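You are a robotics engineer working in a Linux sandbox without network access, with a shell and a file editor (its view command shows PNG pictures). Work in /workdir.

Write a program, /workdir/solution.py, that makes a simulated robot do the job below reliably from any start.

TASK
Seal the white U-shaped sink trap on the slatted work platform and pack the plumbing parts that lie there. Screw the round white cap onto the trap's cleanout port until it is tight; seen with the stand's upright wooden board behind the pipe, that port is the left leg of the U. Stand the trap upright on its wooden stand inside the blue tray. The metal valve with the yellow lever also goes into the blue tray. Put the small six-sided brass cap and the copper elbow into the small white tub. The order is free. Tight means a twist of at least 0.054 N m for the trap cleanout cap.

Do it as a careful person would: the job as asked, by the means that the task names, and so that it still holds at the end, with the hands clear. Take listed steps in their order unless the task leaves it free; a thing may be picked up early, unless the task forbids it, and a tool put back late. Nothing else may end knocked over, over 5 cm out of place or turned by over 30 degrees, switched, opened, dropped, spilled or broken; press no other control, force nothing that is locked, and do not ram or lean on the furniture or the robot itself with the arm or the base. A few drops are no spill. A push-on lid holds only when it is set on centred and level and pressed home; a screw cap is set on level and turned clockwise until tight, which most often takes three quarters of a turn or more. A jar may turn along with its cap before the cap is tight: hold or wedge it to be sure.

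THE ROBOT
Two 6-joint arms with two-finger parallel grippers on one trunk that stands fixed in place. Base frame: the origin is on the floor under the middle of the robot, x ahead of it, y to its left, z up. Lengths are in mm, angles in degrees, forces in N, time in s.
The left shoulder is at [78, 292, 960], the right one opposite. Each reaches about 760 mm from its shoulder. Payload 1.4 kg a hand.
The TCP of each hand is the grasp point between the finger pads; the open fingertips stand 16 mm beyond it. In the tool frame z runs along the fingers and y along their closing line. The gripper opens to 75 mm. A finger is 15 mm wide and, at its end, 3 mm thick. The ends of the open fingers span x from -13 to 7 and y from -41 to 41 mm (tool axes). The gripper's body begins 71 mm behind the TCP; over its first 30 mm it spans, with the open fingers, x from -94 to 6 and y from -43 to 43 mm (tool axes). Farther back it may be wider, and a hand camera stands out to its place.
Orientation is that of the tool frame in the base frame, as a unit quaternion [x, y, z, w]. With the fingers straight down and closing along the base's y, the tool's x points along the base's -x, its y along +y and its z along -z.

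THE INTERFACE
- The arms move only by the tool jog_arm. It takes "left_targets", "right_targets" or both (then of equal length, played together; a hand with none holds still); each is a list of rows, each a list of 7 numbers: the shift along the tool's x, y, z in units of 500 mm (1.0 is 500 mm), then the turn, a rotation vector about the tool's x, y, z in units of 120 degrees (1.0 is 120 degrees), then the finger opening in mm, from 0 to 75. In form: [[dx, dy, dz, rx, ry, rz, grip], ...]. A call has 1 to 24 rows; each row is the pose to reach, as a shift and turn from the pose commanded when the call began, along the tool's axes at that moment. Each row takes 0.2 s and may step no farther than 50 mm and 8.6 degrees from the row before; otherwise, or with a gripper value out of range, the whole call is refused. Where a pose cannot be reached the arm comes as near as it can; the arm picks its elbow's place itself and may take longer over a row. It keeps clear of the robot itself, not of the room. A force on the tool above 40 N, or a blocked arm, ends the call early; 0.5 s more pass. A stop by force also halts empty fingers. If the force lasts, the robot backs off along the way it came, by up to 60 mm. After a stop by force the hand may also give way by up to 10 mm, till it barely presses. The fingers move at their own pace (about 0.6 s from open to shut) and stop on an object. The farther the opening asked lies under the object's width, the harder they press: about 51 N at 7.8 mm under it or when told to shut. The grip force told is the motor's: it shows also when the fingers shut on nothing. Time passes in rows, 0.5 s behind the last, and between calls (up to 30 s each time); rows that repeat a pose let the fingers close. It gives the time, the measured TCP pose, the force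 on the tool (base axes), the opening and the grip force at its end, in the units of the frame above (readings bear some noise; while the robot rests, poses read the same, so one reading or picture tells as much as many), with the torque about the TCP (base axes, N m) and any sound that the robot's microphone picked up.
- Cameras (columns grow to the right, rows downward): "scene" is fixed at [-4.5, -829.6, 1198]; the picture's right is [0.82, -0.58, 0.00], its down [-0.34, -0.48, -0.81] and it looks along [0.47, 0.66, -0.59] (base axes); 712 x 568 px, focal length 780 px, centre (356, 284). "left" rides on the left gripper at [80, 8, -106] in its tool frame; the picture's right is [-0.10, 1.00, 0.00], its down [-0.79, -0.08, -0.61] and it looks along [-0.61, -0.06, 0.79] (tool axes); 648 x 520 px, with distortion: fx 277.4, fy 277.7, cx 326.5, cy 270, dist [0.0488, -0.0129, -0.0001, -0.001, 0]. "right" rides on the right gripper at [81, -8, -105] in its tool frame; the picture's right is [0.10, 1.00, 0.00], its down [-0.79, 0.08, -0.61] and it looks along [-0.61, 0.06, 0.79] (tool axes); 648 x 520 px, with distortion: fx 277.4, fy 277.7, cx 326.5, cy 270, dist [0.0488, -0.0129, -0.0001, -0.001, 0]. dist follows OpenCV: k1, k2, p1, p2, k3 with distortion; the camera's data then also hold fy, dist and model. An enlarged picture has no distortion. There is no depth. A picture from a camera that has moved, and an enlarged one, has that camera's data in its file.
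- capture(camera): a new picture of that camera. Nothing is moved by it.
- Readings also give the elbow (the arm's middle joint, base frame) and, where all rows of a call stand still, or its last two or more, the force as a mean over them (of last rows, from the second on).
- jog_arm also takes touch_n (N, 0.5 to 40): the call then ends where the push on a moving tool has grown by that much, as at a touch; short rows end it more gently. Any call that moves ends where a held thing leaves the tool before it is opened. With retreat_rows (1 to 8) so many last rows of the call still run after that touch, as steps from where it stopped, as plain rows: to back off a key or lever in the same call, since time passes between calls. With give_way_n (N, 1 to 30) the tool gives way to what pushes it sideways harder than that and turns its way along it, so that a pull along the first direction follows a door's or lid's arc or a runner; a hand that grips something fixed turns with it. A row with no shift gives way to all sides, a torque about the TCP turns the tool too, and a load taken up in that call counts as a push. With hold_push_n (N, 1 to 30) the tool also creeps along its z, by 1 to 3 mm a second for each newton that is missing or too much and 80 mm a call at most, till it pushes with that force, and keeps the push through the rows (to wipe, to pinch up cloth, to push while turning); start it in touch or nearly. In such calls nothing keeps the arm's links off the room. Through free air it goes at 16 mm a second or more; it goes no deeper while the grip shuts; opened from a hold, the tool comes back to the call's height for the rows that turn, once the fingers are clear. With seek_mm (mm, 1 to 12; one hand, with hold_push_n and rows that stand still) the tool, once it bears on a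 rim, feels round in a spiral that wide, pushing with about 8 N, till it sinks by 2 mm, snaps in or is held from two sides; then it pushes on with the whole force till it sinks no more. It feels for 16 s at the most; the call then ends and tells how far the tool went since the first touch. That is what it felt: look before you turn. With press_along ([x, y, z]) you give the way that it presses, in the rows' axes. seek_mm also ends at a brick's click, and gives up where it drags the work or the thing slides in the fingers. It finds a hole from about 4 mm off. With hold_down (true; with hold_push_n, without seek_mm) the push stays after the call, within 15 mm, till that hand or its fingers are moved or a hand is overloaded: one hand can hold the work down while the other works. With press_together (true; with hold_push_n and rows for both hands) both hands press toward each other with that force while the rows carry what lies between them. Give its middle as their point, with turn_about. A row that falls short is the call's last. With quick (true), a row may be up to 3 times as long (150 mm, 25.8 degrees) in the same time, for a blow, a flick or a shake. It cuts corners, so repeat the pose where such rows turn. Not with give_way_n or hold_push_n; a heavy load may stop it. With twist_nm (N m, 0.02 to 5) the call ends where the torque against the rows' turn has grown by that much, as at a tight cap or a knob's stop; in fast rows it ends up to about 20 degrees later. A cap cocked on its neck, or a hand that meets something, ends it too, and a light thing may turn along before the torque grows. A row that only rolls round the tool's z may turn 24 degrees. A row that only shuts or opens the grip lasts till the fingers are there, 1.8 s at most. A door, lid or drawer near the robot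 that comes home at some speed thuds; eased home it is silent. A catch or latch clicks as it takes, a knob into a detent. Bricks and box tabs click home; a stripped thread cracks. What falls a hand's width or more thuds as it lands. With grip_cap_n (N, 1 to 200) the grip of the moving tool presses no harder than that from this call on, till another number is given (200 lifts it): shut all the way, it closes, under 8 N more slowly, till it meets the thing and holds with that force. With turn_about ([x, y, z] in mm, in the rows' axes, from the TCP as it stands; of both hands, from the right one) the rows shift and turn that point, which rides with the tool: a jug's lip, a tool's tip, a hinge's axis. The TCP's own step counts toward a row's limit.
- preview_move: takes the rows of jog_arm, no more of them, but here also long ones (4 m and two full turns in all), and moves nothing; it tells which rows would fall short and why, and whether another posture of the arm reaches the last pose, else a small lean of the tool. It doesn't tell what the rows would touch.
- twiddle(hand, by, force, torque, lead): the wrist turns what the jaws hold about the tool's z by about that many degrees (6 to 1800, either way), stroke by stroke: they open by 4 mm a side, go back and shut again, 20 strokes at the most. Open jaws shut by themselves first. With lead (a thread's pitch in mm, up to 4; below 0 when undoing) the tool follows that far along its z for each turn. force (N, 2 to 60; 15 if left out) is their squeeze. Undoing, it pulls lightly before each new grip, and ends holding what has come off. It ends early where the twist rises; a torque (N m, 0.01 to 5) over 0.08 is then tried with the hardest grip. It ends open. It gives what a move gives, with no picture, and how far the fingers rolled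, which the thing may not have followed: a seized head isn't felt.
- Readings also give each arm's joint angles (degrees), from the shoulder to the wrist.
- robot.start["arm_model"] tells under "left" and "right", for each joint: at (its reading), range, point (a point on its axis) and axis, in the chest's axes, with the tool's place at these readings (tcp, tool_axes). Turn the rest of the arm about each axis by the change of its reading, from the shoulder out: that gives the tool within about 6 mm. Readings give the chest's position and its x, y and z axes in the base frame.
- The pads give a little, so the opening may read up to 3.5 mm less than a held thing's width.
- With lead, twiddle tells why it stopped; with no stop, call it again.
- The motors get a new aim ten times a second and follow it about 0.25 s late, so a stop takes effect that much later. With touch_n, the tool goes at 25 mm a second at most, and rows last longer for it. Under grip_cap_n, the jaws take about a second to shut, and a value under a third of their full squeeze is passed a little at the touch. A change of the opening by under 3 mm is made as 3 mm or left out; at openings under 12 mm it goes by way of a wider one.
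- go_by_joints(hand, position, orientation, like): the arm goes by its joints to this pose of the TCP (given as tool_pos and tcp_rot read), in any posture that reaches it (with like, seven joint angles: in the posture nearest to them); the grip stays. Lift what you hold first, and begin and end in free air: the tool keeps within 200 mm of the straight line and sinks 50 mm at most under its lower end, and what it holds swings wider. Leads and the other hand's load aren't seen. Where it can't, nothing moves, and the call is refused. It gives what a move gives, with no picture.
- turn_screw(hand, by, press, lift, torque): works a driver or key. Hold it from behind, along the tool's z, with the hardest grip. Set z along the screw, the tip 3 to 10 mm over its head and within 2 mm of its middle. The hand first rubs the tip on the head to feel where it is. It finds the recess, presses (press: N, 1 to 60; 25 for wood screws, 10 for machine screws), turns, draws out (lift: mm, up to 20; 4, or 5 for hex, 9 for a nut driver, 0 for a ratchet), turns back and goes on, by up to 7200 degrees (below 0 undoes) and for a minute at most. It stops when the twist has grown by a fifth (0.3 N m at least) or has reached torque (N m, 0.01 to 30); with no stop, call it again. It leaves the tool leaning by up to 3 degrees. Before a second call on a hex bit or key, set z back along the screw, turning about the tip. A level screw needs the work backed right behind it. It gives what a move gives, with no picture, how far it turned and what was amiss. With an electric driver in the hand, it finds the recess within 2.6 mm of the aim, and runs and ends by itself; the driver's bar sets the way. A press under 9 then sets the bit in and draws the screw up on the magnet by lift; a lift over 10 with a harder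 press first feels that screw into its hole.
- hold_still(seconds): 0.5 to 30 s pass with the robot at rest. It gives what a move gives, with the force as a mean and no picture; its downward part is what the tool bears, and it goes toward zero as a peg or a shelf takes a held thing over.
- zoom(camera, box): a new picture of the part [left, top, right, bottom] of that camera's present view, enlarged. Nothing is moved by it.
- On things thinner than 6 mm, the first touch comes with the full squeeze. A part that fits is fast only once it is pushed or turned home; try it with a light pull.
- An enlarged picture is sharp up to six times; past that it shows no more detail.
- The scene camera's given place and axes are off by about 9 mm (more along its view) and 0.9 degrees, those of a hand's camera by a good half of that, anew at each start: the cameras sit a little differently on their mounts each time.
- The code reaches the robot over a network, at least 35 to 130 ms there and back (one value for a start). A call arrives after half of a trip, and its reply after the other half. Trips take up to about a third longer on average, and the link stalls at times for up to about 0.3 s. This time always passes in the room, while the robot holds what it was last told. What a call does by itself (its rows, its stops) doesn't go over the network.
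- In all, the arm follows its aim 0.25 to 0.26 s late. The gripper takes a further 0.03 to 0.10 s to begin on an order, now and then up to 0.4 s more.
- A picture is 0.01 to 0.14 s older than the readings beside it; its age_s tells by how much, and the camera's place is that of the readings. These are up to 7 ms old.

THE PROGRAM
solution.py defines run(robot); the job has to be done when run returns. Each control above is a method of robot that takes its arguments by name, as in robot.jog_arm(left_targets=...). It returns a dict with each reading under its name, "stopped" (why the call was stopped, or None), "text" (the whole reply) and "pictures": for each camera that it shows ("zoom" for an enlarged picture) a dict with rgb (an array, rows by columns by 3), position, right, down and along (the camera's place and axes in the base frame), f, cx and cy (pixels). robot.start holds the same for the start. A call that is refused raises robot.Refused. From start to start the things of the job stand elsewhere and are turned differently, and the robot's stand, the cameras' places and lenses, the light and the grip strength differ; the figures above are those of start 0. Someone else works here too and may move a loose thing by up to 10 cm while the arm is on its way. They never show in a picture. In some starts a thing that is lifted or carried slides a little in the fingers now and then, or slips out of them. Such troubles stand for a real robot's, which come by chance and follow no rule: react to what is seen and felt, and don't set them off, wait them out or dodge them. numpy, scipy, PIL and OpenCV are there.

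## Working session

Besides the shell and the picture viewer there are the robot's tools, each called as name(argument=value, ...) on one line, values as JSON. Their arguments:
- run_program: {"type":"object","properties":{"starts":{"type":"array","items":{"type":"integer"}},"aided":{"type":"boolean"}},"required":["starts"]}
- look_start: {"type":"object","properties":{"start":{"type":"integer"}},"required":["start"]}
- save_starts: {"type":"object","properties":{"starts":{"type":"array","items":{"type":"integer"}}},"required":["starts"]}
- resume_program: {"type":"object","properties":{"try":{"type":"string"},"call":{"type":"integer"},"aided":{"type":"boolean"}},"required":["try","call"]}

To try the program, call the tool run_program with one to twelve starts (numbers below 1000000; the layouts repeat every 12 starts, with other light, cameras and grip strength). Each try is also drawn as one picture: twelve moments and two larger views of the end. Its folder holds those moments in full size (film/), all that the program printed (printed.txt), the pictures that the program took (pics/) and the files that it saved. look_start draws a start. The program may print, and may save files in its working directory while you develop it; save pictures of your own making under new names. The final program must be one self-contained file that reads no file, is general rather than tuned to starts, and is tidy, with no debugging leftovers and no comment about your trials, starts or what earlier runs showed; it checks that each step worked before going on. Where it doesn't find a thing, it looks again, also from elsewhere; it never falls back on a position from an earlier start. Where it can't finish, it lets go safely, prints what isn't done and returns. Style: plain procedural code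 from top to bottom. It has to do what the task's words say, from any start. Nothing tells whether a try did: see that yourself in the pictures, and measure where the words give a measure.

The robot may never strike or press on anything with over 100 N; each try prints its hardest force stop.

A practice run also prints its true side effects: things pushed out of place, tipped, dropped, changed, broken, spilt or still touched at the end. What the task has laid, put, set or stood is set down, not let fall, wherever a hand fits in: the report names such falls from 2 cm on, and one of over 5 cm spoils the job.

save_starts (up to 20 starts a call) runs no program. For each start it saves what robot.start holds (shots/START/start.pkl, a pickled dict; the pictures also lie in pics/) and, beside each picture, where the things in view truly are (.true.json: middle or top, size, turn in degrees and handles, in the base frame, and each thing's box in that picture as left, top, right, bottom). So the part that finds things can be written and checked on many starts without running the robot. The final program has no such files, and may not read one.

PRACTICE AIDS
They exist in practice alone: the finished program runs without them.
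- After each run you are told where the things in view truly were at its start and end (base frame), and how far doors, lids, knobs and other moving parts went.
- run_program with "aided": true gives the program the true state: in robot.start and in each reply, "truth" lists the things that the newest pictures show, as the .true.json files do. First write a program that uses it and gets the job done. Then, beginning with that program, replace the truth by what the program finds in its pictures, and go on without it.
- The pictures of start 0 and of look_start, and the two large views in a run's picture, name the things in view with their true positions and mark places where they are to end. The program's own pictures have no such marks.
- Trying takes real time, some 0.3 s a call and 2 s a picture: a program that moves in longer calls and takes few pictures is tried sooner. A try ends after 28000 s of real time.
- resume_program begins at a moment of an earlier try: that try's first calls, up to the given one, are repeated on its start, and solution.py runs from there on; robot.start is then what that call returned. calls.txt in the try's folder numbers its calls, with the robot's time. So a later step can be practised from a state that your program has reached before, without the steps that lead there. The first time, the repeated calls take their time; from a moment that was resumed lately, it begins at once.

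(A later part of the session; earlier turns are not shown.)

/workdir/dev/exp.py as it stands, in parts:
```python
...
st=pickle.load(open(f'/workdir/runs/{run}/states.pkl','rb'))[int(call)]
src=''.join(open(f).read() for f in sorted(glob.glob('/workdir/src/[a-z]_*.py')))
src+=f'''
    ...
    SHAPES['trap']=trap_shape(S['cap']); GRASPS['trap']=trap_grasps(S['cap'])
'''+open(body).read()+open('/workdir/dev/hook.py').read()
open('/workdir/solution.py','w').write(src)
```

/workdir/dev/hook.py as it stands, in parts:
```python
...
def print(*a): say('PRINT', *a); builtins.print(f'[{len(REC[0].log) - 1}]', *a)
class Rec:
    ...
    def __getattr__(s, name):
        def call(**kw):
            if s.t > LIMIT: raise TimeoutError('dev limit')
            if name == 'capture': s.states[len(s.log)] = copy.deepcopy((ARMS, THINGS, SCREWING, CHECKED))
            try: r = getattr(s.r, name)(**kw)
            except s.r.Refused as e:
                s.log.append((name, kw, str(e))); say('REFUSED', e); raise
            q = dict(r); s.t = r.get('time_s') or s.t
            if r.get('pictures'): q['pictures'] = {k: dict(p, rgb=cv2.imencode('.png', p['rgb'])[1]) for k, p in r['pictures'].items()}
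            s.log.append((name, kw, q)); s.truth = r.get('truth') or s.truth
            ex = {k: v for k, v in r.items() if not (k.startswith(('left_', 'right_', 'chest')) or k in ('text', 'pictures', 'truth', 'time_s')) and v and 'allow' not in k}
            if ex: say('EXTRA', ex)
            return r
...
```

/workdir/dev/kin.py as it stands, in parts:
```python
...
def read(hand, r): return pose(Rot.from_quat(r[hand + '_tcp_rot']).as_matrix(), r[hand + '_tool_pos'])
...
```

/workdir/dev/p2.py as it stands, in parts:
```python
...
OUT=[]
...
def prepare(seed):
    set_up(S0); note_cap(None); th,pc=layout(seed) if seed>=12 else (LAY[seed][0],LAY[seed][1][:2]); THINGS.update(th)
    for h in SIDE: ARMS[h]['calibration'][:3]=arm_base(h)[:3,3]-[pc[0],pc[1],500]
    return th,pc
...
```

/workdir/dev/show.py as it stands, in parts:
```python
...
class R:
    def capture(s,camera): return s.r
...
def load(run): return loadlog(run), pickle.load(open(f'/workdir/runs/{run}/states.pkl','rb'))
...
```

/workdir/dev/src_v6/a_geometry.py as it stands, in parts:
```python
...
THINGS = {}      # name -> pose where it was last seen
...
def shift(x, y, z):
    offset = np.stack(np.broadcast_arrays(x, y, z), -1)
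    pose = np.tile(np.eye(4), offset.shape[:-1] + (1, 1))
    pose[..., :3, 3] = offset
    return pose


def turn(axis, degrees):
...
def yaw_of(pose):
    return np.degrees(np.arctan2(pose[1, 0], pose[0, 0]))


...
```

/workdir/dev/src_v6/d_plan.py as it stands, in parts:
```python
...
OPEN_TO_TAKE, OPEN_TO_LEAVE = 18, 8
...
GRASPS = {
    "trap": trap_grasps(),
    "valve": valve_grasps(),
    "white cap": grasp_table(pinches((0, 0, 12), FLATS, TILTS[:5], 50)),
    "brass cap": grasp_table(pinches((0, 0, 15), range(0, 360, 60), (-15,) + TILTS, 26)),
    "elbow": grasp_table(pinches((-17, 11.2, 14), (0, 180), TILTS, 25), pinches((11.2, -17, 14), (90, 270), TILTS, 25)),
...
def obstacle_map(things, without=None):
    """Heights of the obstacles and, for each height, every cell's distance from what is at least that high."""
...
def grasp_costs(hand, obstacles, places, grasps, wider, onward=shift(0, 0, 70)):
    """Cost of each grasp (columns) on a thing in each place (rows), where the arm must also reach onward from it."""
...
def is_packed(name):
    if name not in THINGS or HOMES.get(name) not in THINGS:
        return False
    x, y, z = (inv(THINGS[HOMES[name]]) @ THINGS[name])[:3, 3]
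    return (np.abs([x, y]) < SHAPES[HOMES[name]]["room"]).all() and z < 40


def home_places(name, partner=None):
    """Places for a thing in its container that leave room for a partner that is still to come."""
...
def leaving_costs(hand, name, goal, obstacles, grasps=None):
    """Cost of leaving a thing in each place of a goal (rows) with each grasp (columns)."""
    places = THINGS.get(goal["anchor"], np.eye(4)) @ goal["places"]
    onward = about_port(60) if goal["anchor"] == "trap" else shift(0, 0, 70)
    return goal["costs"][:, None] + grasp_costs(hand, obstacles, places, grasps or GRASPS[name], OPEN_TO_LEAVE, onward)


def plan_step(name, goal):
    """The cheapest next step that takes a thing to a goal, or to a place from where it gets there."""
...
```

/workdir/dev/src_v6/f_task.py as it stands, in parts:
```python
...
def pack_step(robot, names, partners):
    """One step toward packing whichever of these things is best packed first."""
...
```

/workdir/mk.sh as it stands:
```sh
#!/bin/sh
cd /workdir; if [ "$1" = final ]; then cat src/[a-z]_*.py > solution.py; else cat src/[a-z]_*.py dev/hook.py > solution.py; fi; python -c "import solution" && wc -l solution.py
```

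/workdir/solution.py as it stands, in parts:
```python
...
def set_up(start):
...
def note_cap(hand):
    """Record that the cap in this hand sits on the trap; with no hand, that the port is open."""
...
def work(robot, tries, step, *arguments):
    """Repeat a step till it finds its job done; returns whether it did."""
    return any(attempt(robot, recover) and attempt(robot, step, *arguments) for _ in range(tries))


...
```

run_program(starts=[100,101,102,103,104,105,106,107,108,109,110,111])

```text
start 100: the program ran to its end; ended at 543 s after 238 calls; force stops 0; side effects: none; picture: runs/035_start100/film.png
truly, at the start (base frame, mm): sink trap middle [499.0, -101.0, 565.0], turned -102.0 degrees; parts tray top [425.0, -307.0, 503.0], turned 3.0 degrees; brass test cap middle [508.0, 75.0, 510.0], turned 35.0 degrees; small white tub middle [556.0, 376.0, 525.0], turned -149.0 degrees; copper elbow middle [443.0, 380.0, 512.0], turned 140.0 degrees; ball valve middle [639.0, 58.0, 522.0], turned 179.0 degrees; parts tray middle [425.0, -307.0, 530.0], turned 3.0 degrees; trap cleanout cap middle [420.0, 30.0, 509.0], turned 0.0 degrees; work platform middle [503.0, -51.0, 460.0], turned 90.0 degrees; ball valve lever middle [624.0, 58.0, 548.0], turned to -0.0 degrees (shut 90.0, open 0.0)
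truly, at the end (base frame, mm): sink trap middle [393.0, -296.0, 569.0], turned 2.0 degrees; parts tray top [425.0, -307.0, 503.0], turned 3.0 degrees; brass test cap middle [572.0, 387.0, 514.0], turned 31.0 degrees; small white tub middle [556.0, 376.0, 525.0], turned -150.0 degrees; copper elbow middle [539.0, 361.0, 516.0], turned 32.0 degrees; ball valve middle [500.0, -297.0, 526.0], turned -104.0 degrees; parts tray middle [425.0, -307.0, 530.0], turned 3.0 degrees; trap cleanout cap middle [386.0, -296.0, 643.0], turned -178.0 degrees; ball valve lever middle [496.0, -312.0, 552.0], turned to 0.0 degrees (shut 90.0, open 0.0)
truly, parts that move: ball valve lever turns from 90 (shut) to 0 (open) degrees: -0 at the start, -0 to -0 on the way, 0 at the end; work platform far legs turns from 0 (shut) to 104 (open) degrees: -0 at the start, -0 to -0 on the way, -0 at the end; slim return base door turns from 0 (shut) to 105 (open) degrees: 0 at the start, 0 to 0 on the way, 0 at the end; inner pantry tall left door turns from 0 (shut) to 95 (open) degrees: 0 at the start, 0 to 0 on the way, 0 at the end; inner pantry tall right door turns from 0 (shut) to 95 (open) degrees: 0 at the start, 0 to 0 on the way, 0 at the end
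All done.

start 101: the program ran to its end; ended at 1342 s after 566 calls; force stops 0; side effects: none; picture: runs/035_start101/film.png
truly, at the start (base frame, mm): sink trap middle [595.0, -106.0, 565.0], turned 110.0 degrees; parts tray top [466.0, -370.0, 503.0], turned 117.0 degrees; brass test cap middle [359.0, 85.0, 510.0], turned 110.0 degrees; small white tub middle [618.0, 257.0, 525.0], turned -114.0 degrees; copper elbow middle [376.0, 165.0, 512.0], turned -124.0 degrees; ball valve middle [523.0, 100.0, 522.0], turned -137.0 degrees; parts tray middle [466.0, -370.0, 530.0], turned 117.0 degrees; trap cleanout cap middle [420.0, 30.0, 509.0], turned 0.0 degrees; ball valve lever middle [512.0, 90.0, 548.0], turned to 0.0 degrees (shut 90.0, open 0.0); work platform middle [503.0, -51.0, 460.0], turned 90.0 degrees
truly, at the end (base frame, mm): sink trap middle [465.0, -339.0, 569.0], turned -64.0 degrees; parts tray top [466.0, -370.0, 503.0], turned 117.0 degrees; brass test cap middle [612.0, 235.0, 514.0], turned 107.0 degrees; small white tub middle [618.0, 257.0, 525.0], turned -114.0 degrees; copper elbow middle [628.0, 269.0, 517.0], turned -115.0 degrees; ball valve middle [506.0, -433.0, 526.0], turned -167.0 degrees; parts tray middle [466.0, -370.0, 530.0], turned 117.0 degrees; trap cleanout cap middle [462.0, -332.0, 643.0], turned 124.0 degrees; ball valve lever middle [491.0, -436.0, 552.0], turned to 0.0 degrees (shut 90.0, open 0.0)
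truly, parts that move: ball valve lever turns from 90 (shut) to 0 (open) degrees: 0 at the start, 0 to 0 on the way, 0 at the end; work platform near legs turns from 0 (shut) to 104 (open) degrees: -0 at the start, -0 to -0 on the way, -0 at the end; outer pantry tall left door turns from 0 (shut) to 95 (open) degrees: 0 at the start, 0 to 0 on the way, 0 at the end; work platform far legs turns from 0 (shut) to 104 (open) degrees: -0 at the start, -0 to -0 on the way, -0 at the end; inner pantry tall left door turns from 0 (shut) to 95 (open) degrees: 0 at the start, 0 to 0 on the way, 0 at the end
Trouble: the elbow has slipped out
Trouble: the right arm is held up (it stays far from its command)
Not done: small parts into the tub

start 102: the program ran to its end; ended at 533 s after 237 calls; force stops 0; side effects: none; picture: runs/035_start102/film.png
truly, at the start (base frame, mm): sink trap middle [514.0, -152.0, 565.0], turned 117.0 degrees; parts tray top [518.0, -398.0, 503.0], turned 172.0 degrees; brass test cap middle [510.0, 91.0, 510.0], turned 110.0 degrees; small white tub middle [526.0, 272.0, 525.0], turned 33.0 degrees; copper elbow middle [371.0, 230.0, 512.0], turned -153.0 degrees; ball valve middle [634.0, 32.0, 522.0], turned -2.0 degrees; parts tray middle [518.0, -398.0, 530.0], turned 172.0 degrees; trap cleanout cap middle [420.0, 30.0, 509.0], turned 0.0 degrees; ball valve lever middle [649.0, 31.0, 548.0], turned to 0.0 degrees (shut 90.0, open 0.0); work platform middle [503.0, -51.0, 460.0], turned 90.0 degrees
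truly, at the end (base frame, mm): sink trap middle [546.0, -420.0, 569.0], turned 171.0 degrees; parts tray top [518.0, -398.0, 503.0], turned 172.0 degrees; brass test cap middle [548.0, 289.0, 514.0], turned 154.0 degrees; small white tub middle [527.0, 272.0, 525.0], turned 33.0 degrees; copper elbow middle [512.0, 265.0, 516.0], turned 121.0 degrees; ball valve middle [457.0, -369.0, 526.0], turned 81.0 degrees; parts tray middle [518.0, -398.0, 530.0], turned 172.0 degrees; ball valve lever middle [460.0, -355.0, 552.0], turned to 0.0 degrees (shut 90.0, open 0.0); trap cleanout cap middle [553.0, -421.0, 643.0], turned -7.0 degrees
truly, parts that move: ball valve lever turns from 90 (shut) to 0 (open) degrees: 0 at the start, 0 to 0 on the way, 0 at the end; work platform far legs turns from 0 (shut) to 104 (open) degrees: -0 at the start, -0 to -0 on the way, -0 at the end; inner pantry tall right door turns from 0 (shut) to 95 (open) degrees: 0 at the start, 0 to 0 on the way, 0 at the end; work platform near legs turns from 0 (shut) to 104 (open) degrees: -0 at the start, -0 to -0 on the way, -0 at the end
All done.

start 103: the program ran to its end; ended at 674 s after 285 calls; force stops 0; side effects: none; picture: runs/035_start103/film.png
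truly, at the start (base frame, mm): sink trap middle [463.0, -151.0, 565.0], turned -106.0 degrees; parts tray top [644.0, -340.0, 503.0], turned 179.0 degrees; brass test cap middle [511.0, 80.0, 510.0], turned 71.0 degrees; small white tub middle [631.0, 307.0, 525.0], turned 31.0 degrees; copper elbow middle [485.0, 183.0, 512.0], turned 54.0 degrees; ball valve middle [663.0, 61.0, 522.0], turned -121.0 degrees; parts tray middle [644.0, -340.0, 530.0], turned 179.0 degrees; trap cleanout cap middle [470.0, -20.0, 509.0], turned 0.0 degrees; work platform middle [553.0, -101.0, 460.0], turned 90.0 degrees; ball valve lever middle [655.0, 48.0, 548.0], turned to 0.0 degrees (shut 90.0, open 0.0)
truly, at the end (base frame, mm): sink trap middle [670.0, -349.0, 569.0], turned 178.0 degrees; parts tray top [641.0, -339.0, 503.0], turned 179.0 degrees; brass test cap middle [603.0, 298.0, 514.0], turned 92.0 degrees; small white tub middle [630.0, 307.0, 525.0], turned 31.0 degrees; copper elbow middle [647.0, 310.0, 516.0], turned 111.0 degrees; ball valve middle [563.0, -308.0, 526.0], turned -134.0 degrees; parts tray middle [641.0, -339.0, 530.0], turned 179.0 degrees; ball valve lever middle [553.0, -318.0, 552.0], turned to 0.0 degrees (shut 90.0, open 0.0)
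truly, parts that move: ball valve lever turns from 90 (shut) to 0 (open) degrees: 0 at the start, 0 to 0 on the way, 0 at the end; work platform far legs turns from 0 (shut) to 104 (open) degrees: -0 at the start, -0 to -0 on the way, -0 at the end; inner pantry tall left door turns from 0 (shut) to 95 (open) degrees: 0 at the start, 0 to 0 on the way, 0 at the end; inner pantry tall right door turns from 0 (shut) to 95 (open) degrees: 0 at the start, 0 to 0 on the way, 0 at the end; outer pantry tall left door turns from 0 (shut) to 95 (open) degrees: 0 at the start, 0 to 0 on the way, 0 at the end; outer pantry tall right door turns from 0 (shut) to 95 (open) degrees: 0 at the start, 0 to 0 on the way, 0 at the end
Trouble: the valve is not where it was
All done.

start 104: the program ran to its end; ended at 542 s after 241 calls; force stops 0; side effects: none; picture: runs/035_start104/film.png
truly, at the start (base frame, mm): sink trap middle [501.0, -59.0, 565.0], turned -76.0 degrees; parts tray top [556.0, -377.0, 503.0], turned 115.0 degrees; brass test cap middle [362.0, 195.0, 510.0], turned -170.0 degrees; small white tub middle [555.0, 302.0, 525.0], turned -110.0 degrees; copper elbow middle [444.0, 212.0, 512.0], turned -148.0 degrees; ball valve middle [583.0, 105.0, 522.0], turned 32.0 degrees; parts tray middle [556.0, -377.0, 530.0], turned 115.0 degrees; trap cleanout cap middle [420.0, 80.0, 509.0], turned 0.0 degrees; ball valve lever middle [596.0, 113.0, 548.0], turned to 0.0 degrees (shut 90.0, open 0.0); work platform middle [503.0, -1.0, 460.0], turned 90.0 degrees
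truly, at the end (base frame, mm): sink trap middle [551.0, -355.0, 569.0], turned -65.0 degrees; brass test cap middle [558.0, 327.0, 514.0], turned -113.0 degrees; small white tub middle [555.0, 302.0, 525.0], turned -110.0 degrees; copper elbow middle [546.0, 290.0, 516.0], turned 161.0 degrees; ball valve middle [597.0, -446.0, 526.0], turned 12.0 degrees; parts tray middle [556.0, -377.0, 530.0], turned 115.0 degrees; trap cleanout cap middle [548.0, -348.0, 643.0], turned 115.0 degrees; ball valve lever middle [612.0, -443.0, 552.0], turned to 0.0 degrees (shut 90.0, open 0.0)
truly, parts that move: ball valve lever turns from 90 (shut) to 0 (open) degrees: 0 at the start, 0 to 0 on the way, 0 at the end; work platform far legs turns from 0 (shut) to 104 (open) degrees: -0 at the start, -0 to -0 on the way, -0 at the end; work platform near legs turns from 0 (shut) to 104 (open) degrees: -0 at the start, -0 to -0 on the way, -0 at the end; outer pantry tall right door turns from 0 (shut) to 95 (open) degrees: 0 at the start, 0 to 0 on the way, 0 at the end
All done.

start 105: the program ran to its end; ended at 496 s after 224 calls; force stops 0; side effects: none; picture: runs/035_start105/film.png
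truly, at the start (base frame, mm): sink trap middle [550.0, -98.0, 565.0], turned 65.0 degrees; parts tray top [428.0, -443.0, 503.0], turned 73.0 degrees; brass test cap middle [412.0, 53.0, 510.0], turned 144.0 degrees; small white tub middle [488.0, 199.0, 525.0], turned 89.0 degrees; copper elbow middle [406.0, 175.0, 512.0], turned -5.0 degrees; ball valve middle [489.0, 100.0, 522.0], turned -176.0 degrees; parts tray middle [428.0, -443.0, 530.0], turned 73.0 degrees; ball valve lever middle [474.0, 99.0, 548.0], turned to 0.0 degrees (shut 90.0, open 0.0); trap cleanout cap middle [420.0, -20.0, 509.0], turned 0.0 degrees; work platform middle [503.0, -101.0, 460.0], turned 90.0 degrees
truly, at the end (base frame, mm): sink trap middle [430.0, -421.0, 569.0], turned -107.0 degrees; parts tray top [428.0, -443.0, 503.0], turned 74.0 degrees; brass test cap middle [486.0, 176.0, 514.0], turned -152.0 degrees; small white tub middle [488.0, 199.0, 525.0], turned 89.0 degrees; copper elbow middle [495.0, 219.0, 516.0], turned -1.0 degrees; ball valve middle [430.0, -533.0, 526.0], turned 148.0 degrees; parts tray middle [428.0, -443.0, 530.0], turned 74.0 degrees; trap cleanout cap middle [432.0, -414.0, 643.0], turned 88.0 degrees; ball valve lever middle [417.0, -525.0, 552.0], turned to 0.0 degrees (shut 90.0, open 0.0)
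truly, parts that move: ball valve lever turns from 90 (shut) to 0 (open) degrees: 0 at the start, 0 to 0 on the way, 0 at the end; work platform far legs turns from 0 (shut) to 104 (open) degrees: -0 at the start, -0 to -0 on the way, -0 at the end; work platform near legs turns from 0 (shut) to 104 (open) degrees: -0 at the start, -0 to -0 on the way, -0 at the end
All done.

start 106: the program ran to its end; ended at 573 s after 265 calls; force stops 0; side effects: none; picture: runs/035_start106/film.png
truly, at the start (base frame, mm): sink trap middle [511.0, -105.0, 565.0], turned 42.0 degrees; parts tray top [536.0, -336.0, 503.0], turned 8.0 degrees; brass test cap middle [304.0, 196.0, 510.0], turned -27.0 degrees; small white tub middle [413.0, 278.0, 525.0], turned -27.0 degrees; copper elbow middle [375.0, 108.0, 512.0], turned -129.0 degrees; ball valve middle [563.0, 92.0, 522.0], turned -157.0 degrees; parts tray middle [536.0, -336.0, 530.0], turned 8.0 degrees; ball valve lever middle [549.0, 86.0, 548.0], turned to -0.0 degrees (shut 90.0, open 0.0); trap cleanout cap middle [370.0, -20.0, 509.0], turned 0.0 degrees; work platform middle [453.0, -101.0, 460.0], turned 90.0 degrees
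truly, at the end (base frame, mm): sink trap middle [564.0, -333.0, 569.0], turned -173.0 degrees; parts tray top [536.0, -336.0, 503.0], turned 8.0 degrees; small white tub middle [413.0, 278.0, 525.0], turned -27.0 degrees; copper elbow middle [398.0, 285.0, 516.0], turned 61.0 degrees; ball valve middle [462.0, -354.0, 526.0], turned -83.0 degrees; parts tray middle [536.0, -336.0, 530.0], turned 8.0 degrees; ball valve lever middle [463.0, -368.0, 552.0], turned to 0.0 degrees (shut 90.0, open 0.0); trap cleanout cap middle [572.0, -332.0, 643.0], turned -38.0 degrees
truly, parts that move: ball valve lever turns from 90 (shut) to 0 (open) degrees: -0 at the start, -0 to -0 on the way, 0 at the end; work platform far legs turns from 0 (shut) to 104 (open) degrees: -0 at the start, -0 to -0 on the way, -0 at the end; inner pantry tall right door turns from 0 (shut) to 95 (open) degrees: 0 at the start, 0 to 0 on the way, 0 at the end; inner pantry tall left door turns from 0 (shut) to 95 (open) degrees: 0 at the start, 0 to 0 on the way, 0 at the end; work platform near legs turns from 0 (shut) to 104 (open) degrees: -0 at the start, -0 to -0 on the way, -0 at the end; outer pantry tall left door turns from 0 (shut) to 95 (open) degrees: 0 at the start, 0 to 0 on the way, 0 at the end
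All done.

start 107: the program ran to its end; ended at 513 s after 222 calls; force stops 0; side effects: none; picture: runs/035_start107/film.png
truly, at the start (base frame, mm): sink trap middle [385.0, -116.0, 565.0], turned -12.0 degrees; parts tray top [479.0, -328.0, 503.0], turned 13.0 degrees; brass test cap middle [305.0, 124.0, 510.0], turned -97.0 degrees; small white tub middle [345.0, 264.0, 525.0], turned 0.0 degrees; copper elbow middle [335.0, 377.0, 513.0], turned 46.0 degrees; ball valve middle [549.0, 153.0, 522.0], turned 98.0 degrees; parts tray middle [479.0, -328.0, 530.0], turned 13.0 degrees; ball valve lever middle [547.0, 168.0, 548.0], turned to 0.0 degrees (shut 90.0, open 0.0); trap cleanout cap middle [370.0, 30.0, 509.0], turned 0.0 degrees; work platform middle [453.0, -51.0, 460.0], turned 90.0 degrees
truly, at the end (base frame, mm): sink trap middle [512.0, -329.0, 569.0], turned -167.0 degrees; parts tray top [479.0, -328.0, 503.0], turned 13.0 degrees; brass test cap middle [308.0, 265.0, 514.0], turned -120.0 degrees; small white tub middle [337.0, 264.0, 525.0], turned 0.0 degrees; copper elbow middle [356.0, 264.0, 516.0], turned 179.0 degrees; ball valve middle [408.0, -347.0, 526.0], turned 89.0 degrees; parts tray middle [479.0, -328.0, 530.0], turned 13.0 degrees; ball valve lever middle [409.0, -332.0, 552.0], turned to 0.0 degrees (shut 90.0, open 0.0); trap cleanout cap middle [519.0, -328.0, 643.0], turned 35.0 degrees
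truly, parts that move: ball valve lever turns from 90 (shut) to 0 (open) degrees: 0 at the start, 0 to 0 on the way, 0 at the end; inner pantry tall left door turns from 0 (shut) to 95 (open) degrees: 0 at the start, 0 to 0 on the way, 0 at the end; inner pantry tall right door turns from 0 (shut) to 95 (open) degrees: 0 at the start, 0 to 0 on the way, 0 at the end; work platform far legs turns from 0 (shut) to 104 (open) degrees: -0 at the start, -0 to -0 on the way, -0 at the end; work platform near legs turns from 0 (shut) to 104 (open) degrees: -0 at the start, -0 to -0 on the way, -0 at the end; outer pantry tall left door turns from 0 (shut) to 95 (open) degrees: 0 at the start, 0 to 0 on the way, 0 at the end
All done.

start 108: the program ran to its end; ended at 501 s after 220 calls; force stops 0; side effects: none; picture: runs/035_start108/film.png
truly, at the start (base frame, mm): sink trap middle [451.0, -105.0, 565.0], turned -79.0 degrees; parts tray top [581.0, -391.0, 503.0], turned -78.0 degrees; brass test cap middle [356.0, 226.0, 510.0], turned 83.0 degrees; small white tub middle [636.0, 260.0, 525.0], turned 179.0 degrees; copper elbow middle [371.0, 144.0, 512.0], turned -54.0 degrees; ball valve middle [564.0, 124.0, 522.0], turned -19.0 degrees; parts tray middle [581.0, -391.0, 530.0], turned -78.0 degrees; trap cleanout cap middle [420.0, 30.0, 509.0], turned 0.0 degrees; ball valve lever middle [578.0, 119.0, 548.0], turned to 0.0 degrees (shut 90.0, open 0.0); work platform middle [503.0, -51.0, 460.0], turned 90.0 degrees
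truly, at the end (base frame, mm): sink trap middle [574.0, -359.0, 569.0], turned -78.0 degrees; brass test cap middle [654.0, 262.0, 514.0], turned 62.0 degrees; small white tub middle [635.0, 260.0, 525.0], turned 179.0 degrees; copper elbow middle [611.0, 271.0, 516.0], turned -95.0 degrees; ball valve middle [598.0, -463.0, 526.0], turned -4.0 degrees; parts tray middle [581.0, -391.0, 530.0], turned -79.0 degrees; trap cleanout cap middle [572.0, -352.0, 643.0], turned 110.0 degrees
truly, parts that move: ball valve lever turns from 90 (shut) to 0 (open) degrees: 0 at the start, 0 to 0 on the way, 0 at the end; work platform far legs turns from 0 (shut) to 104 (open) degrees: -0 at the start, -0 to -0 on the way, -0 at the end; inner pantry tall left door turns from 0 (shut) to 95 (open) degrees: 0 at the start, 0 to 0 on the way, 0 at the end; inner pantry tall right door turns from 0 (shut) to 95 (open) degrees: 0 at the start, 0 to 0 on the way, 0 at the end; slim return base door turns from 0 (shut) to 105 (open) degrees: 0 at the start, 0 to 0 on the way, 0 at the end; work platform near legs turns from 0 (shut) to 104 (open) degrees: -0 at the start, -0 to -0 on the way, -0 at the end; outer pantry tall right door turns from 0 (shut) to 95 (open) degrees: 0 at the start, 0 to 0 on the way, 0 at the end; outer pantry tall left door turns from 0 (shut) to 95 (open) degrees: 0 at the start, 0 to 0 on the way, 0 at the end
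All done.

start 109: the program ran to its end; ended at 726 s after 353 calls; force stops 0; side effects: none; picture: runs/035_start109/film.png
truly, at the start (base frame, mm): sink trap middle [541.0, -108.0, 565.0], turned -69.0 degrees; parts tray top [583.0, -265.0, 503.0], turned -178.0 degrees; brass test cap middle [452.0, 134.0, 510.0], turned -178.0 degrees; small white tub middle [594.0, 250.0, 525.0], turned 141.0 degrees; copper elbow middle [469.0, 357.0, 513.0], turned -169.0 degrees; ball valve middle [565.0, 50.0, 522.0], turned 56.0 degrees; parts tray middle [583.0, -265.0, 530.0], turned -178.0 degrees; trap cleanout cap middle [420.0, 30.0, 509.0], turned 0.0 degrees; ball valve lever middle [573.0, 62.0, 548.0], turned to 0.0 degrees (shut 90.0, open 0.0); work platform middle [503.0, -51.0, 460.0], turned 90.0 degrees
truly, at the end (base frame, mm): sink trap middle [615.0, -270.0, 569.0], turned 1.0 degrees; parts tray top [583.0, -265.0, 503.0], turned -178.0 degrees; brass test cap middle [562.0, 251.0, 514.0], turned -16.0 degrees; small white tub middle [591.0, 251.0, 525.0], turned 139.0 degrees; copper elbow middle [607.0, 243.0, 516.0], turned -133.0 degrees; ball valve middle [512.0, -257.0, 526.0], turned 88.0 degrees; parts tray middle [583.0, -265.0, 530.0], turned -178.0 degrees; ball valve lever middle [513.0, -242.0, 552.0], turned to 0.0 degrees (shut 90.0, open 0.0); trap cleanout cap middle [607.0, -270.0, 643.0], turned 179.0 degrees
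truly, parts that move: ball valve lever turns from 90 (shut) to 0 (open) degrees: 0 at the start, 0 to 0 on the way, 0 at the end; work platform far legs turns from 0 (shut) to 104 (open) degrees: -0 at the start, -0 to -0 on the way, -0 at the end; inner pantry tall left door turns from 0 (shut) to 95 (open) degrees: 0 at the start, 0 to 0 on the way, 0 at the end; outer pantry tall left door turns from 0 (shut) to 95 (open) degrees: 0 at the start, 0 to 0 on the way, 0 at the end
Trouble: the trap has slipped out
Trouble: the cap does not catch the thread
All done.

start 110: the program ran to its end; ended at 523 s after 234 calls; force stops 0; side effects: none; picture: runs/035_start110/film.png
truly, at the start (base frame, mm): sink trap middle [568.0, -11.0, 565.0], turned 150.0 degrees; parts tray top [472.0, -216.0, 503.0], turned -170.0 degrees; brass test cap middle [544.0, 198.0, 510.0], turned 82.0 degrees; small white tub middle [583.0, 405.0, 525.0], turned 108.0 degrees; copper elbow middle [444.0, 351.0, 512.0], turned -161.0 degrees; ball valve middle [526.0, 130.0, 522.0], turned -18.0 degrees; parts tray middle [472.0, -216.0, 530.0], turned -170.0 degrees; trap cleanout cap middle [420.0, 80.0, 509.0], turned 0.0 degrees; work platform middle [503.0, -1.0, 460.0], turned 90.0 degrees; ball valve lever middle [540.0, 125.0, 548.0], turned to 0.0 degrees (shut 90.0, open 0.0)
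truly, at the end (base frame, mm): sink trap middle [491.0, -216.0, 569.0], turned -169.0 degrees; parts tray top [470.0, -215.0, 503.0], turned -169.0 degrees; brass test cap middle [552.0, 414.0, 514.0], turned -165.0 degrees; small white tub middle [573.0, 403.0, 525.0], turned 112.0 degrees; copper elbow middle [583.0, 390.0, 516.0], turned -158.0 degrees; ball valve middle [392.0, -226.0, 526.0], turned -81.0 degrees; parts tray middle [470.0, -215.0, 530.0], turned -169.0 degrees; ball valve lever middle [394.0, -241.0, 552.0], turned to 0.0 degrees (shut 90.0, open 0.0); trap cleanout cap middle [498.0, -214.0, 643.0], turned 9.0 degrees
truly, parts that move: ball valve lever turns from 90 (shut) to 0 (open) degrees: 0 at the start, 0 to 0 on the way, 0 at the end; work platform far legs turns from 0 (shut) to 104 (open) degrees: -0 at the start, -0 to -0 on the way, -0 at the end; inner pantry tall left door turns from 0 (shut) to 95 (open) degrees: 0 at the start, 0 to 0 on the way, 0 at the end; slim return base door turns from 0 (shut) to 105 (open) degrees: 0 at the start, 0 to 0 on the way, 0 at the end
All done.

start 111: the program ran to its end; ended at 533 s after 234 calls; force stops 0; side effects: none; picture: runs/035_start111/film.png
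truly, at the start (base frame, mm): sink trap middle [425.0, -57.0, 565.0], turned -98.0 degrees; parts tray top [554.0, -365.0, 503.0], turned -18.0 degrees; brass test cap middle [436.0, 229.0, 510.0], turned -55.0 degrees; small white tub middle [561.0, 353.0, 525.0], turned -30.0 degrees; copper elbow middle [369.0, 318.0, 512.0], turned 41.0 degrees; ball valve middle [589.0, 174.0, 522.0], turned -167.0 degrees; parts tray middle [554.0, -365.0, 530.0], turned -18.0 degrees; ball valve lever middle [575.0, 171.0, 548.0], turned to 0.0 degrees (shut 90.0, open 0.0); trap cleanout cap middle [420.0, 80.0, 509.0], turned 0.0 degrees; work platform middle [503.0, -1.0, 460.0], turned 90.0 degrees
truly, at the end (base frame, mm): sink trap middle [576.0, -380.0, 569.0], turned 161.0 degrees; parts tray top [554.0, -365.0, 503.0], turned -18.0 degrees; brass test cap middle [573.0, 320.0, 514.0], turned 120.0 degrees; small white tub middle [560.0, 350.0, 525.0], turned -31.0 degrees; copper elbow middle [564.0, 352.0, 516.0], turned 149.0 degrees; ball valve middle [478.0, -315.0, 526.0], turned -97.0 degrees; parts tray middle [554.0, -365.0, 530.0], turned -18.0 degrees; ball valve lever middle [476.0, -330.0, 552.0], turned to 0.0 degrees (shut 90.0, open 0.0); trap cleanout cap middle [583.0, -382.0, 643.0], turned 19.0 degrees
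truly, parts that move: ball valve lever turns from 90 (shut) to 0 (open) degrees: 0 at the start, 0 to 0 on the way, 0 at the end; work platform far legs turns from 0 (shut) to 104 (open) degrees: -0 at the start, -0 to -0 on the way, -0 at the end; inner pantry tall left door turns from 0 (shut) to 95 (open) degrees: 0 at the start, 0 to 0 on the way, 0 at the end; inner pantry tall right door turns from 0 (shut) to 95 (open) degrees: 0 at the start, 0 to 0 on the way, 0 at the end; work platform near legs turns from 0 (shut) to 104 (open) degrees: -0 at the start, -0 to -0 on the way, -0 at the end; outer pantry tall right door turns from 0 (shut) to 95 (open) degrees: 0 at the start, 0 to 0 on the way, 0 at the end
All done.
```

```bash
cd /workdir
ls runs/035_start101 runs/035_start101/film; ls runs/035_start101/pics | grep png | tr '\n' ' ' | sed 's/.png//g; s/eft//g; s/ight//g'; echo; head -c 900 runs/035_start101/pics/$(ls runs/035_start101/pics | grep json | sed -n 20p); head -5 runs/035_start101/calls.txt
```

```text
runs/035_start101:
calls.txt
film
film.png
pics
printed.txt
solution.py

runs/035_start101/film:
00_0s.png
01_52s.png
02_86s.png
03_133s.png
04_205s.png
05_298s.png
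06_474s.png
07_655s.png
08_854s.png
09_1014s.png
10_1188s.png
11_1342s.png
000_l 000_r 000_scene 004_r 007_r 010_r 016_l 019_l 021_l 030_l 041_l 050_l 058_l 073_l 075_l 080_l 087_l 096_l 101_l 108_l 116_l 122_l 129_l 137_l 142_l 149_l 158_l 160_l 166_l 173_l 181_l 187_l 194_l 202_l 207_l 213_l 221_l 225_l 232_l 242_r 248_r 259_r 269_r 274_r 283_r 291_r 296_r 305_r 307_r 309_r 311_r 313_r 315_r 317_r 319_r 328_r 337_r 339_r 341_r 344_r 352_r 357_r 359_r 362_r 364_r 366_r 374_r 383_r 386_r 393_r 405_r 416_r 420_r 426_r 428_r 435_l 441_l 448_l 450_l 456_l 462_l 471_l 476_l 482_l 489_l 494_l 501_l 508_l 512_l 521_l 529_l 534_l 540_l 547_l 552_l 561_l 572_l 574_l 578_l 586_l 594_l 599_l 607_l 622_r 
{"position": [360.8, 266.9, 648.6], "right": [0.8788, 0.4772, 0.0019], "down": [0.369, -0.6821, 0.6314], "along": [0.3026, -0.5542, -0.7755], "f": 277.4, "cx": 326.5, "cy": 270.0, "fy": 277.7, "dist": [0.0488, -0.0129, -0.0001, -0.001, 0], "model": "radial", "age_s": 0.114}1 0.9 s go_by_joints
2 2.1 s jog_arm
3 3.2 s go_by_joints
4 3.3 s capture
5 6.6 s jog_arm
```

View /workdir/runs/035_start101/film.png

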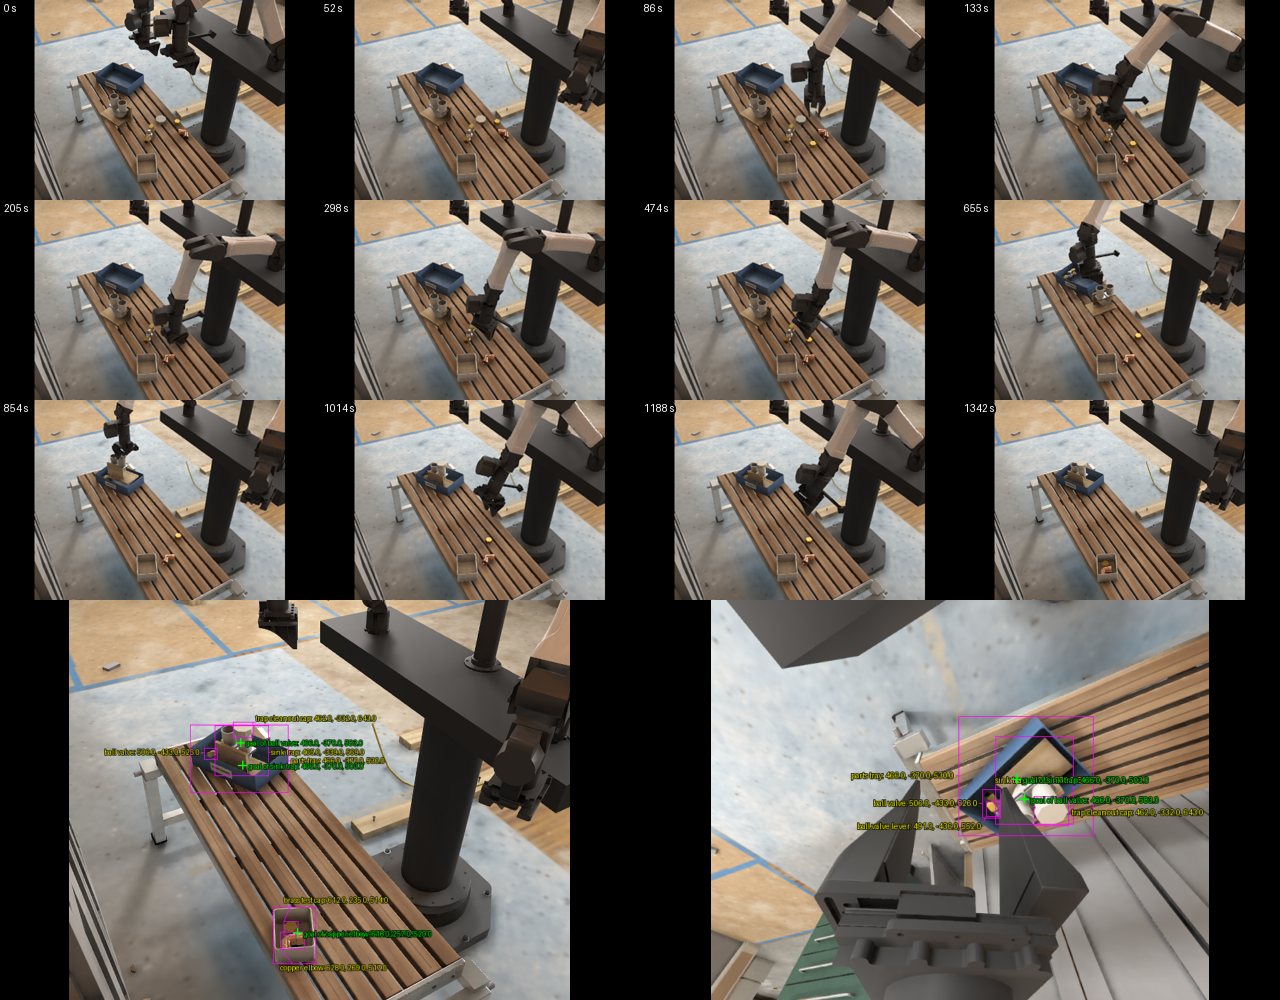

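```bash
cd /workdir; cp solution.py dev/solution_v6.py; ./mk.sh
```

```text
1719 solution.py
```

run_program(starts=[101,109], aided=true)

```text
start 101: the program ran to its end; ended at 645 s after 276 calls; force stops 0; side effects: none; picture: runs/036_start101/film.png
truly, at the start (base frame, mm): sink trap middle [595.0, -106.0, 565.0], turned 110.0 degrees; parts tray top [466.0, -370.0, 503.0], turned 117.0 degrees; brass test cap middle [359.0, 85.0, 510.0], turned 110.0 degrees; small white tub middle [618.0, 257.0, 525.0], turned -114.0 degrees; copper elbow middle [376.0, 165.0, 512.0], turned -124.0 degrees; ball valve middle [523.0, 100.0, 522.0], turned -137.0 degrees; parts tray middle [466.0, -370.0, 530.0], turned 117.0 degrees; trap cleanout cap middle [420.0, 30.0, 509.0], turned 0.0 degrees; ball valve lever middle [512.0, 90.0, 548.0], turned to 0.0 degrees (shut 90.0, open 0.0); work platform middle [503.0, -51.0, 460.0], turned 90.0 degrees
truly, at the end (base frame, mm): sink trap middle [464.0, -402.0, 569.0], turned 117.0 degrees; parts tray top [466.0, -370.0, 503.0], turned 117.0 degrees; brass test cap middle [635.0, 279.0, 514.0], turned 154.0 degrees; small white tub middle [618.0, 257.0, 525.0], turned -114.0 degrees; copper elbow middle [608.0, 247.0, 516.0], turned 131.0 degrees; ball valve middle [438.0, -291.0, 520.0], turned 44.0 degrees; parts tray middle [466.0, -370.0, 530.0], turned 117.0 degrees; trap cleanout cap middle [468.0, -408.0, 643.0], turned -56.0 degrees; ball valve lever middle [466.0, -298.0, 513.0], turned to 0.0 degrees (shut 90.0, open 0.0)
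truly, parts that move: ball valve lever turns from 90 (shut) to 0 (open) degrees: 0 at the start, 0 to 0 on the way, 0 at the end; work platform far legs turns from 0 (shut) to 104 (open) degrees: -0 at the start, -0 to -0 on the way, -0 at the end; inner pantry tall left door turns from 0 (shut) to 95 (open) degrees: 0 at the start, 0 to 0 on the way, 0 at the end; inner pantry tall right door turns from 0 (shut) to 95 (open) degrees: 0 at the start, 0 to 0 on the way, 0 at the end; outer pantry tall left door turns from 0 (shut) to 95 (open) degrees: 0 at the start, 0 to 0 on the way, 0 at the end
[72] Trouble: the valve has slipped out
[276] All done.
turned 542 tight True real 1231 cpu 104

start 109: the program ran to its end; ended at 517 s after 226 calls; force stops 0; side effects: none; picture: runs/036_start109/film.png
truly, at the start (base frame, mm): sink trap middle [541.0, -108.0, 565.0], turned -69.0 degrees; parts tray top [583.0, -265.0, 503.0], turned -178.0 degrees; brass test cap middle [452.0, 134.0, 510.0], turned -178.0 degrees; small white tub middle [594.0, 250.0, 525.0], turned 141.0 degrees; copper elbow middle [469.0, 357.0, 513.0], turned -169.0 degrees; ball valve middle [565.0, 50.0, 522.0], turned 56.0 degrees; parts tray middle [583.0, -265.0, 530.0], turned -178.0 degrees; trap cleanout cap middle [420.0, 30.0, 509.0], turned 0.0 degrees; ball valve lever middle [573.0, 62.0, 548.0], turned to 0.0 degrees (shut 90.0, open 0.0); work platform middle [503.0, -51.0, 460.0], turned 90.0 degrees
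truly, at the end (base frame, mm): sink trap middle [606.0, -284.0, 569.0], turned -178.0 degrees; parts tray top [583.0, -265.0, 503.0], turned -178.0 degrees; brass test cap middle [563.0, 246.0, 514.0], turned -10.0 degrees; small white tub middle [593.0, 250.0, 525.0], turned 141.0 degrees; copper elbow middle [602.0, 241.0, 517.0], turned -129.0 degrees; ball valve middle [516.0, -244.0, 526.0], turned 91.0 degrees; parts tray middle [583.0, -265.0, 530.0], turned -178.0 degrees; ball valve lever middle [515.0, -229.0, 552.0], turned to 0.0 degrees (shut 90.0, open 0.0); trap cleanout cap middle [613.0, -284.0, 643.0], turned 2.0 degrees
truly, parts that move: ball valve lever turns from 90 (shut) to 0 (open) degrees: 0 at the start, 0 to 0 on the way, 0 at the end; work platform far legs turns from 0 (shut) to 104 (open) degrees: -0 at the start, -0 to -0 on the way, -0 at the end; inner pantry tall left door turns from 0 (shut) to 95 (open) degrees: 0 at the start, 0 to 0 on the way, 0 at the end; outer pantry tall left door turns from 0 (shut) to 95 (open) degrees: 0 at the start, 0 to 0 on the way, 0 at the end
[226] All done.
turned 544 tight True real 1004 cpu 76
```

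```bash
cd /workdir; grep -n "capture\|go_by" runs/035_start101/calls.txt | awk '{split($1,a,":"); printf "%s@%d%s ", a[2], $2, ($4=="capture"?"":"J")}'; echo; python - <<'EOF'
import json,glob
fs=sorted(glob.glob('/workdir/runs/035_start101/pics/*.json'))[3:]
calls=[int(l.split()[0]) for l in open('/workdir/runs/035_start101/calls.txt') if 'capture' in l]
print(*[f"{c}:{f.split('/')[-1][4]}({','.join(str(round(v)) for v in json.load(open(f))['position'])})" for c,f in zip(calls,fs)][:50])
EOF
```

```text
1@0J 3@3J 4@3 6@6 8@14 10@24J 12@26J 13@26 15@29 17@34 23@60 31@75 38@89 43@111 50@125J 55@133 57@137 61@155 67@167 74@181 78@199 84@211 91@224 96@244 102@257 109@270 113@289 119@302 127@316 129@319 134@342 140@354 148@367 153@389 159@401 167@416 171@432 177@445 184@457 188@472 194@484 203@507 208@532 218@558 228@579 232@588 241@605 248@619 253@634 261@655 263@658 265@661 267@664 269@666 271@669 273@672 275@677 283@698 292@713 294@718 296@723 298@727 306@747 311@758 313@763 315@768 317@770 319@773 327@794 336@807 338@810 345@827 357@851 367@869 371@879 374@886J 377@890 379@894 385@923 391@935 398@947 400@951 405@975 411@987 420@1002 424@1016 430@1028 437@1040 442@1060 448@1073 455@1086 459@1101 468@1117 475@1130 480@1149 486@1161 493@1174 497@1190 506@1206 517@1223 519@1227 523@1244 530@1256 538@1271 543@1283 551@1302 565@1336 
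4:r(316,-257,951) 6:r(368,-367,857) 8:r(373,-196,853) 13:l(317,257,951) 15:l(364,297,854) 17:l(354,122,852) 23:l(325,154,680) 31:l(488,264,648) 38:l(453,306,769) 43:l(302,74,619) 55:l(442,218,769) 57:l(357,194,770) 61:l(408,131,683) 67:l(321,195,649) 74:l(308,193,771) 78:l(322,201,680) 84:l(361,267,649) 91:l(399,294,769) 96:l(356,112,668) 102:l(352,167,636) 109:l(356,164,771) 113:l(400,256,666) 119:l(500,253,634) 127:l(507,266,770) 129:l(603,329,803) 134:l(351,169,665) 140:l(402,255,633) 148:l(447,265,770) 153:l(399,67,648) 159:l(335,167,617) 167:l(360,163,772) 171:l(338,169,647) 177:l(394,267,615) 184:l(446,266,770) 188:l(396,266,646) 194:l(457,266,615) 203:r(373,-532,766) 208:r(424,2,597) 218:r(369,-470,616) 228:r(406,-386,770) 232:r(488,-32,708) 241:r(347,-185,673) 248:r(290,-118,775) 253:r(491,11,681) 261:r(382,-97,796) 263:r(384,-100,784) 265:r(383,-100,776) 267:r(383,-102,771) 269:r(386,-101,767) 271:r(387,-101,764)
```

```bash
cd /workdir; cat > dev/fresh.py <<'EOF'
# fresh.py body.py -> solution.py for resume_program that begins with a new survey (for tries without the hook)
import sys,glob
src=''.join(open(f).read() for f in sorted(glob.glob('/workdir/src/[a-z]_*.py')))
src+='''

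def fresh(robot):
    r = robot.capture(camera="left"); q = robot.capture(camera="right")
    robot.start = dict(q, pictures=dict(left=r["pictures"]["left"], right=q["pictures"]["right"]))
    REC[0].log[0] = ('start', {}, robot.start)
    set_up(robot.start); note_cap(None); work(robot, 2, survey)
'''+open(sys.argv[1]).read()+open('/workdir/dev/hook.py').read().replace("if name == 'capture':","if name == 'capture':")
open('/workdir/solution.py','w').write(src)
EOF
cat > /tmp/body.py <<'EOF'
def run(robot):
    fresh(robot)
    small = "elbow", "brass cap"
    print(work(robot, 4, pack_step, small, small))
    work(robot, 3, withdraw)
EOF
python dev/fresh.py /tmp/body.py
```

```text
(no output)
```

resume_program(try="035_start101", call=74, aided=true)

```text
start 101: the program crashed; ended at 182 s after 2 calls; force stops 0; side effects: none; picture: runs/037_start101/film.png
truly, at the start (base frame, mm): sink trap middle [595.0, -106.0, 565.0], turned 110.0 degrees; parts tray top [466.0, -370.0, 503.0], turned 117.0 degrees; brass test cap middle [359.0, 85.0, 510.0], turned 110.0 degrees; small white tub middle [618.0, 257.0, 525.0], turned -114.0 degrees; copper elbow middle [376.0, 165.0, 512.0], turned -124.0 degrees; ball valve middle [523.0, 100.0, 522.0], turned -137.0 degrees; parts tray middle [466.0, -370.0, 530.0], turned 117.0 degrees; trap cleanout cap middle [420.0, 30.0, 509.0], turned 0.0 degrees; ball valve lever middle [512.0, 90.0, 548.0], turned to 0.0 degrees (shut 90.0, open 0.0); work platform middle [503.0, -51.0, 460.0], turned 90.0 degrees
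truly, at the end (base frame, mm): sink trap middle [595.0, -106.0, 565.0], turned 110.0 degrees; parts tray top [466.0, -370.0, 503.0], turned 117.0 degrees; brass test cap middle [405.0, 197.0, 510.0], turned -1.0 degrees; small white tub middle [618.0, 257.0, 525.0], turned -114.0 degrees; copper elbow middle [513.0, 255.0, 512.0], turned -129.0 degrees; ball valve middle [523.0, 100.0, 522.0], turned -137.0 degrees; parts tray middle [466.0, -370.0, 530.0], turned 117.0 degrees; ball valve lever middle [512.0, 90.0, 548.0], turned to 0.0 degrees (shut 90.0, open 0.0); trap cleanout cap middle [420.0, 30.0, 509.0], turned 0.0 degrees; work platform middle [503.0, -51.0, 460.0], turned 90.0 degrees
truly, parts that move: ball valve lever turns from 90 (shut) to 0 (open) degrees: 0 at the start, 0 to 0 on the way, 0 at the end
[2] Traceback (most recent call last):
  File "solution.py", line 1727, in run
    try: _run(rec)
         ~~~~^^^^^
  File "solution.py", line 1670, in run
    fresh(robot)
    ~~~~~^^^^^^^
  File "solution.py", line 1668, in fresh
    set_up(robot.start); note_cap(None); work(robot, 2, survey)
    ~~~~~~^^^^^^^^^^^^^
  File "solution.py", line 706, in set_up
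    read_arms(start)
    ~~~~~~~~~^^^^^^^
  File "solution.py", line 686, in read_arms
    angles = reply[hand + "_joint angles"]
             ~~~~~^^^^^^^^^^^^^^^^^^^^^^^^
KeyError: 'left_joint angles'

Traceback (most recent call last):
  File "solution.py", line 1730, in run
    builtins.print('turned', round(SCREWING['turned']), 'tight', SCREWING['tight'], 'real', round(time.time() - t0), 'cpu', round(time.process_time()))
                                   ~~~~~~~~^^^^^^^^^^
KeyError: 'turned'
```

```bash
cd /workdir; sed -i 's/r = robot.capture(camera="left"); q = robot.capture(camera="right")/z = robot.hold_still(seconds=0.5); r = robot.capture(camera="left"); q = robot.capture(camera="right")/; s/robot.start = dict(q,/robot.start = dict(z,/' dev/fresh.py; cat > /tmp/t.py <<'EOF'
__name__='x'
exec(open('/workdir/dev/p2.py').read())
th,pc=prepare(5)
THINGS['brass cap']=shift(405-503,197+51,0)@turn('z',-1); THINGS['elbow']=shift(513-503,255+51,0)@turn('z',-129-90)
small='elbow','brass cap'
for k in range(4):
    for n,o in (small,small[::-1]):
        if is_packed(n): continue
        goal=home_places(n,*([o] if not is_packed(o) else [])); ob=obstacle_map(THINGS,n)
        lv=leaving_costs('left',n,goal,ob).min(0,initial=np.inf); tk=grasp_costs('left',ob,THINGS[n][None],GRASPS[n],OPEN_TO_TAKE)[0]+GRASPS[n]['costs']
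        s=plan_step(n,goal); print(n,'leave',lv.min().round(),'take',tk.min().round(),'direct',(lv+tk).min().round(),'plan',s['cost'].round(),s['goal']['anchor'])
    pack_step(None,small,small); print(OUT[-1],{n:(THINGS[n][:2,3].round(),round(yaw_of(THINGS[n]))) for n in small})
EOF
python /tmp/t.py
```

```text
elbow leave 264.0 take 6.0 direct 275.0 plan 275.0 tub
brass cap leave 230.0 take 0.0 direct 242.0 plan 242.0 tub
brass:l242t40 {'elbow': (array([ 10., 306.]), 141), 'brass cap': (array([136., 318.]), -69)}
elbow leave 116.0 take 6.0 direct 129.0 plan 129.0 tub
elbow:l129t34f16 {'elbow': (array([107., 304.]), 156), 'brass cap': (array([136., 318.]), -69)}
elbow:l129t34f16 {'elbow': (array([107., 304.]), 156), 'brass cap': (array([136., 318.]), -69)}
elbow:l129t34f16 {'elbow': (array([107., 304.]), 156), 'brass cap': (array([136., 318.]), -69)}
```

```bash
cd /workdir; python dev/fresh.py /tmp/body.py
```

```text
(no output)
```

resume_program(try="035_start101", call=74, aided=true)

```text
start 101: the program ran to its end; ended at 400 s after 99 calls; force stops 0; side effects: none; picture: runs/038_start101/film.png
truly, at the start (base frame, mm): sink trap middle [595.0, -106.0, 565.0], turned 110.0 degrees; parts tray top [466.0, -370.0, 503.0], turned 117.0 degrees; brass test cap middle [359.0, 85.0, 510.0], turned 110.0 degrees; small white tub middle [618.0, 257.0, 525.0], turned -114.0 degrees; copper elbow middle [376.0, 165.0, 512.0], turned -124.0 degrees; ball valve middle [523.0, 100.0, 522.0], turned -137.0 degrees; parts tray middle [466.0, -370.0, 530.0], turned 117.0 degrees; trap cleanout cap middle [420.0, 30.0, 509.0], turned 0.0 degrees; ball valve lever middle [512.0, 90.0, 548.0], turned to 0.0 degrees (shut 90.0, open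 0.0); work platform middle [503.0, -51.0, 460.0], turned 90.0 degrees
truly, at the end (base frame, mm): sink trap middle [595.0, -106.0, 565.0], turned 110.0 degrees; parts tray top [466.0, -370.0, 503.0], turned 117.0 degrees; brass test cap middle [532.0, 157.0, 513.0], turned -106.0 degrees; small white tub middle [618.0, 257.0, 525.0], turned -114.0 degrees; copper elbow middle [609.0, 258.0, 517.0], turned 141.0 degrees; ball valve middle [523.0, 100.0, 522.0], turned -137.0 degrees; parts tray middle [466.0, -370.0, 530.0], turned 117.0 degrees
truly, parts that move: ball valve lever turns from 90 (shut) to 0 (open) degrees: 0 at the start, 0 to 0 on the way, 0 at the end; work platform far legs turns from 0 (shut) to 104 (open) degrees: -0 at the start, -0 to -0 on the way, -0 at the end; inner pantry tall left door turns from 0 (shut) to 95 (open) degrees: 0 at the start, 0 to 0 on the way, 0 at the end
[32] Trouble: the brass cap has slipped out
[93] Trouble: the brass cap has slipped out
[93] False
turned 0 tight False real 309 cpu 45
```

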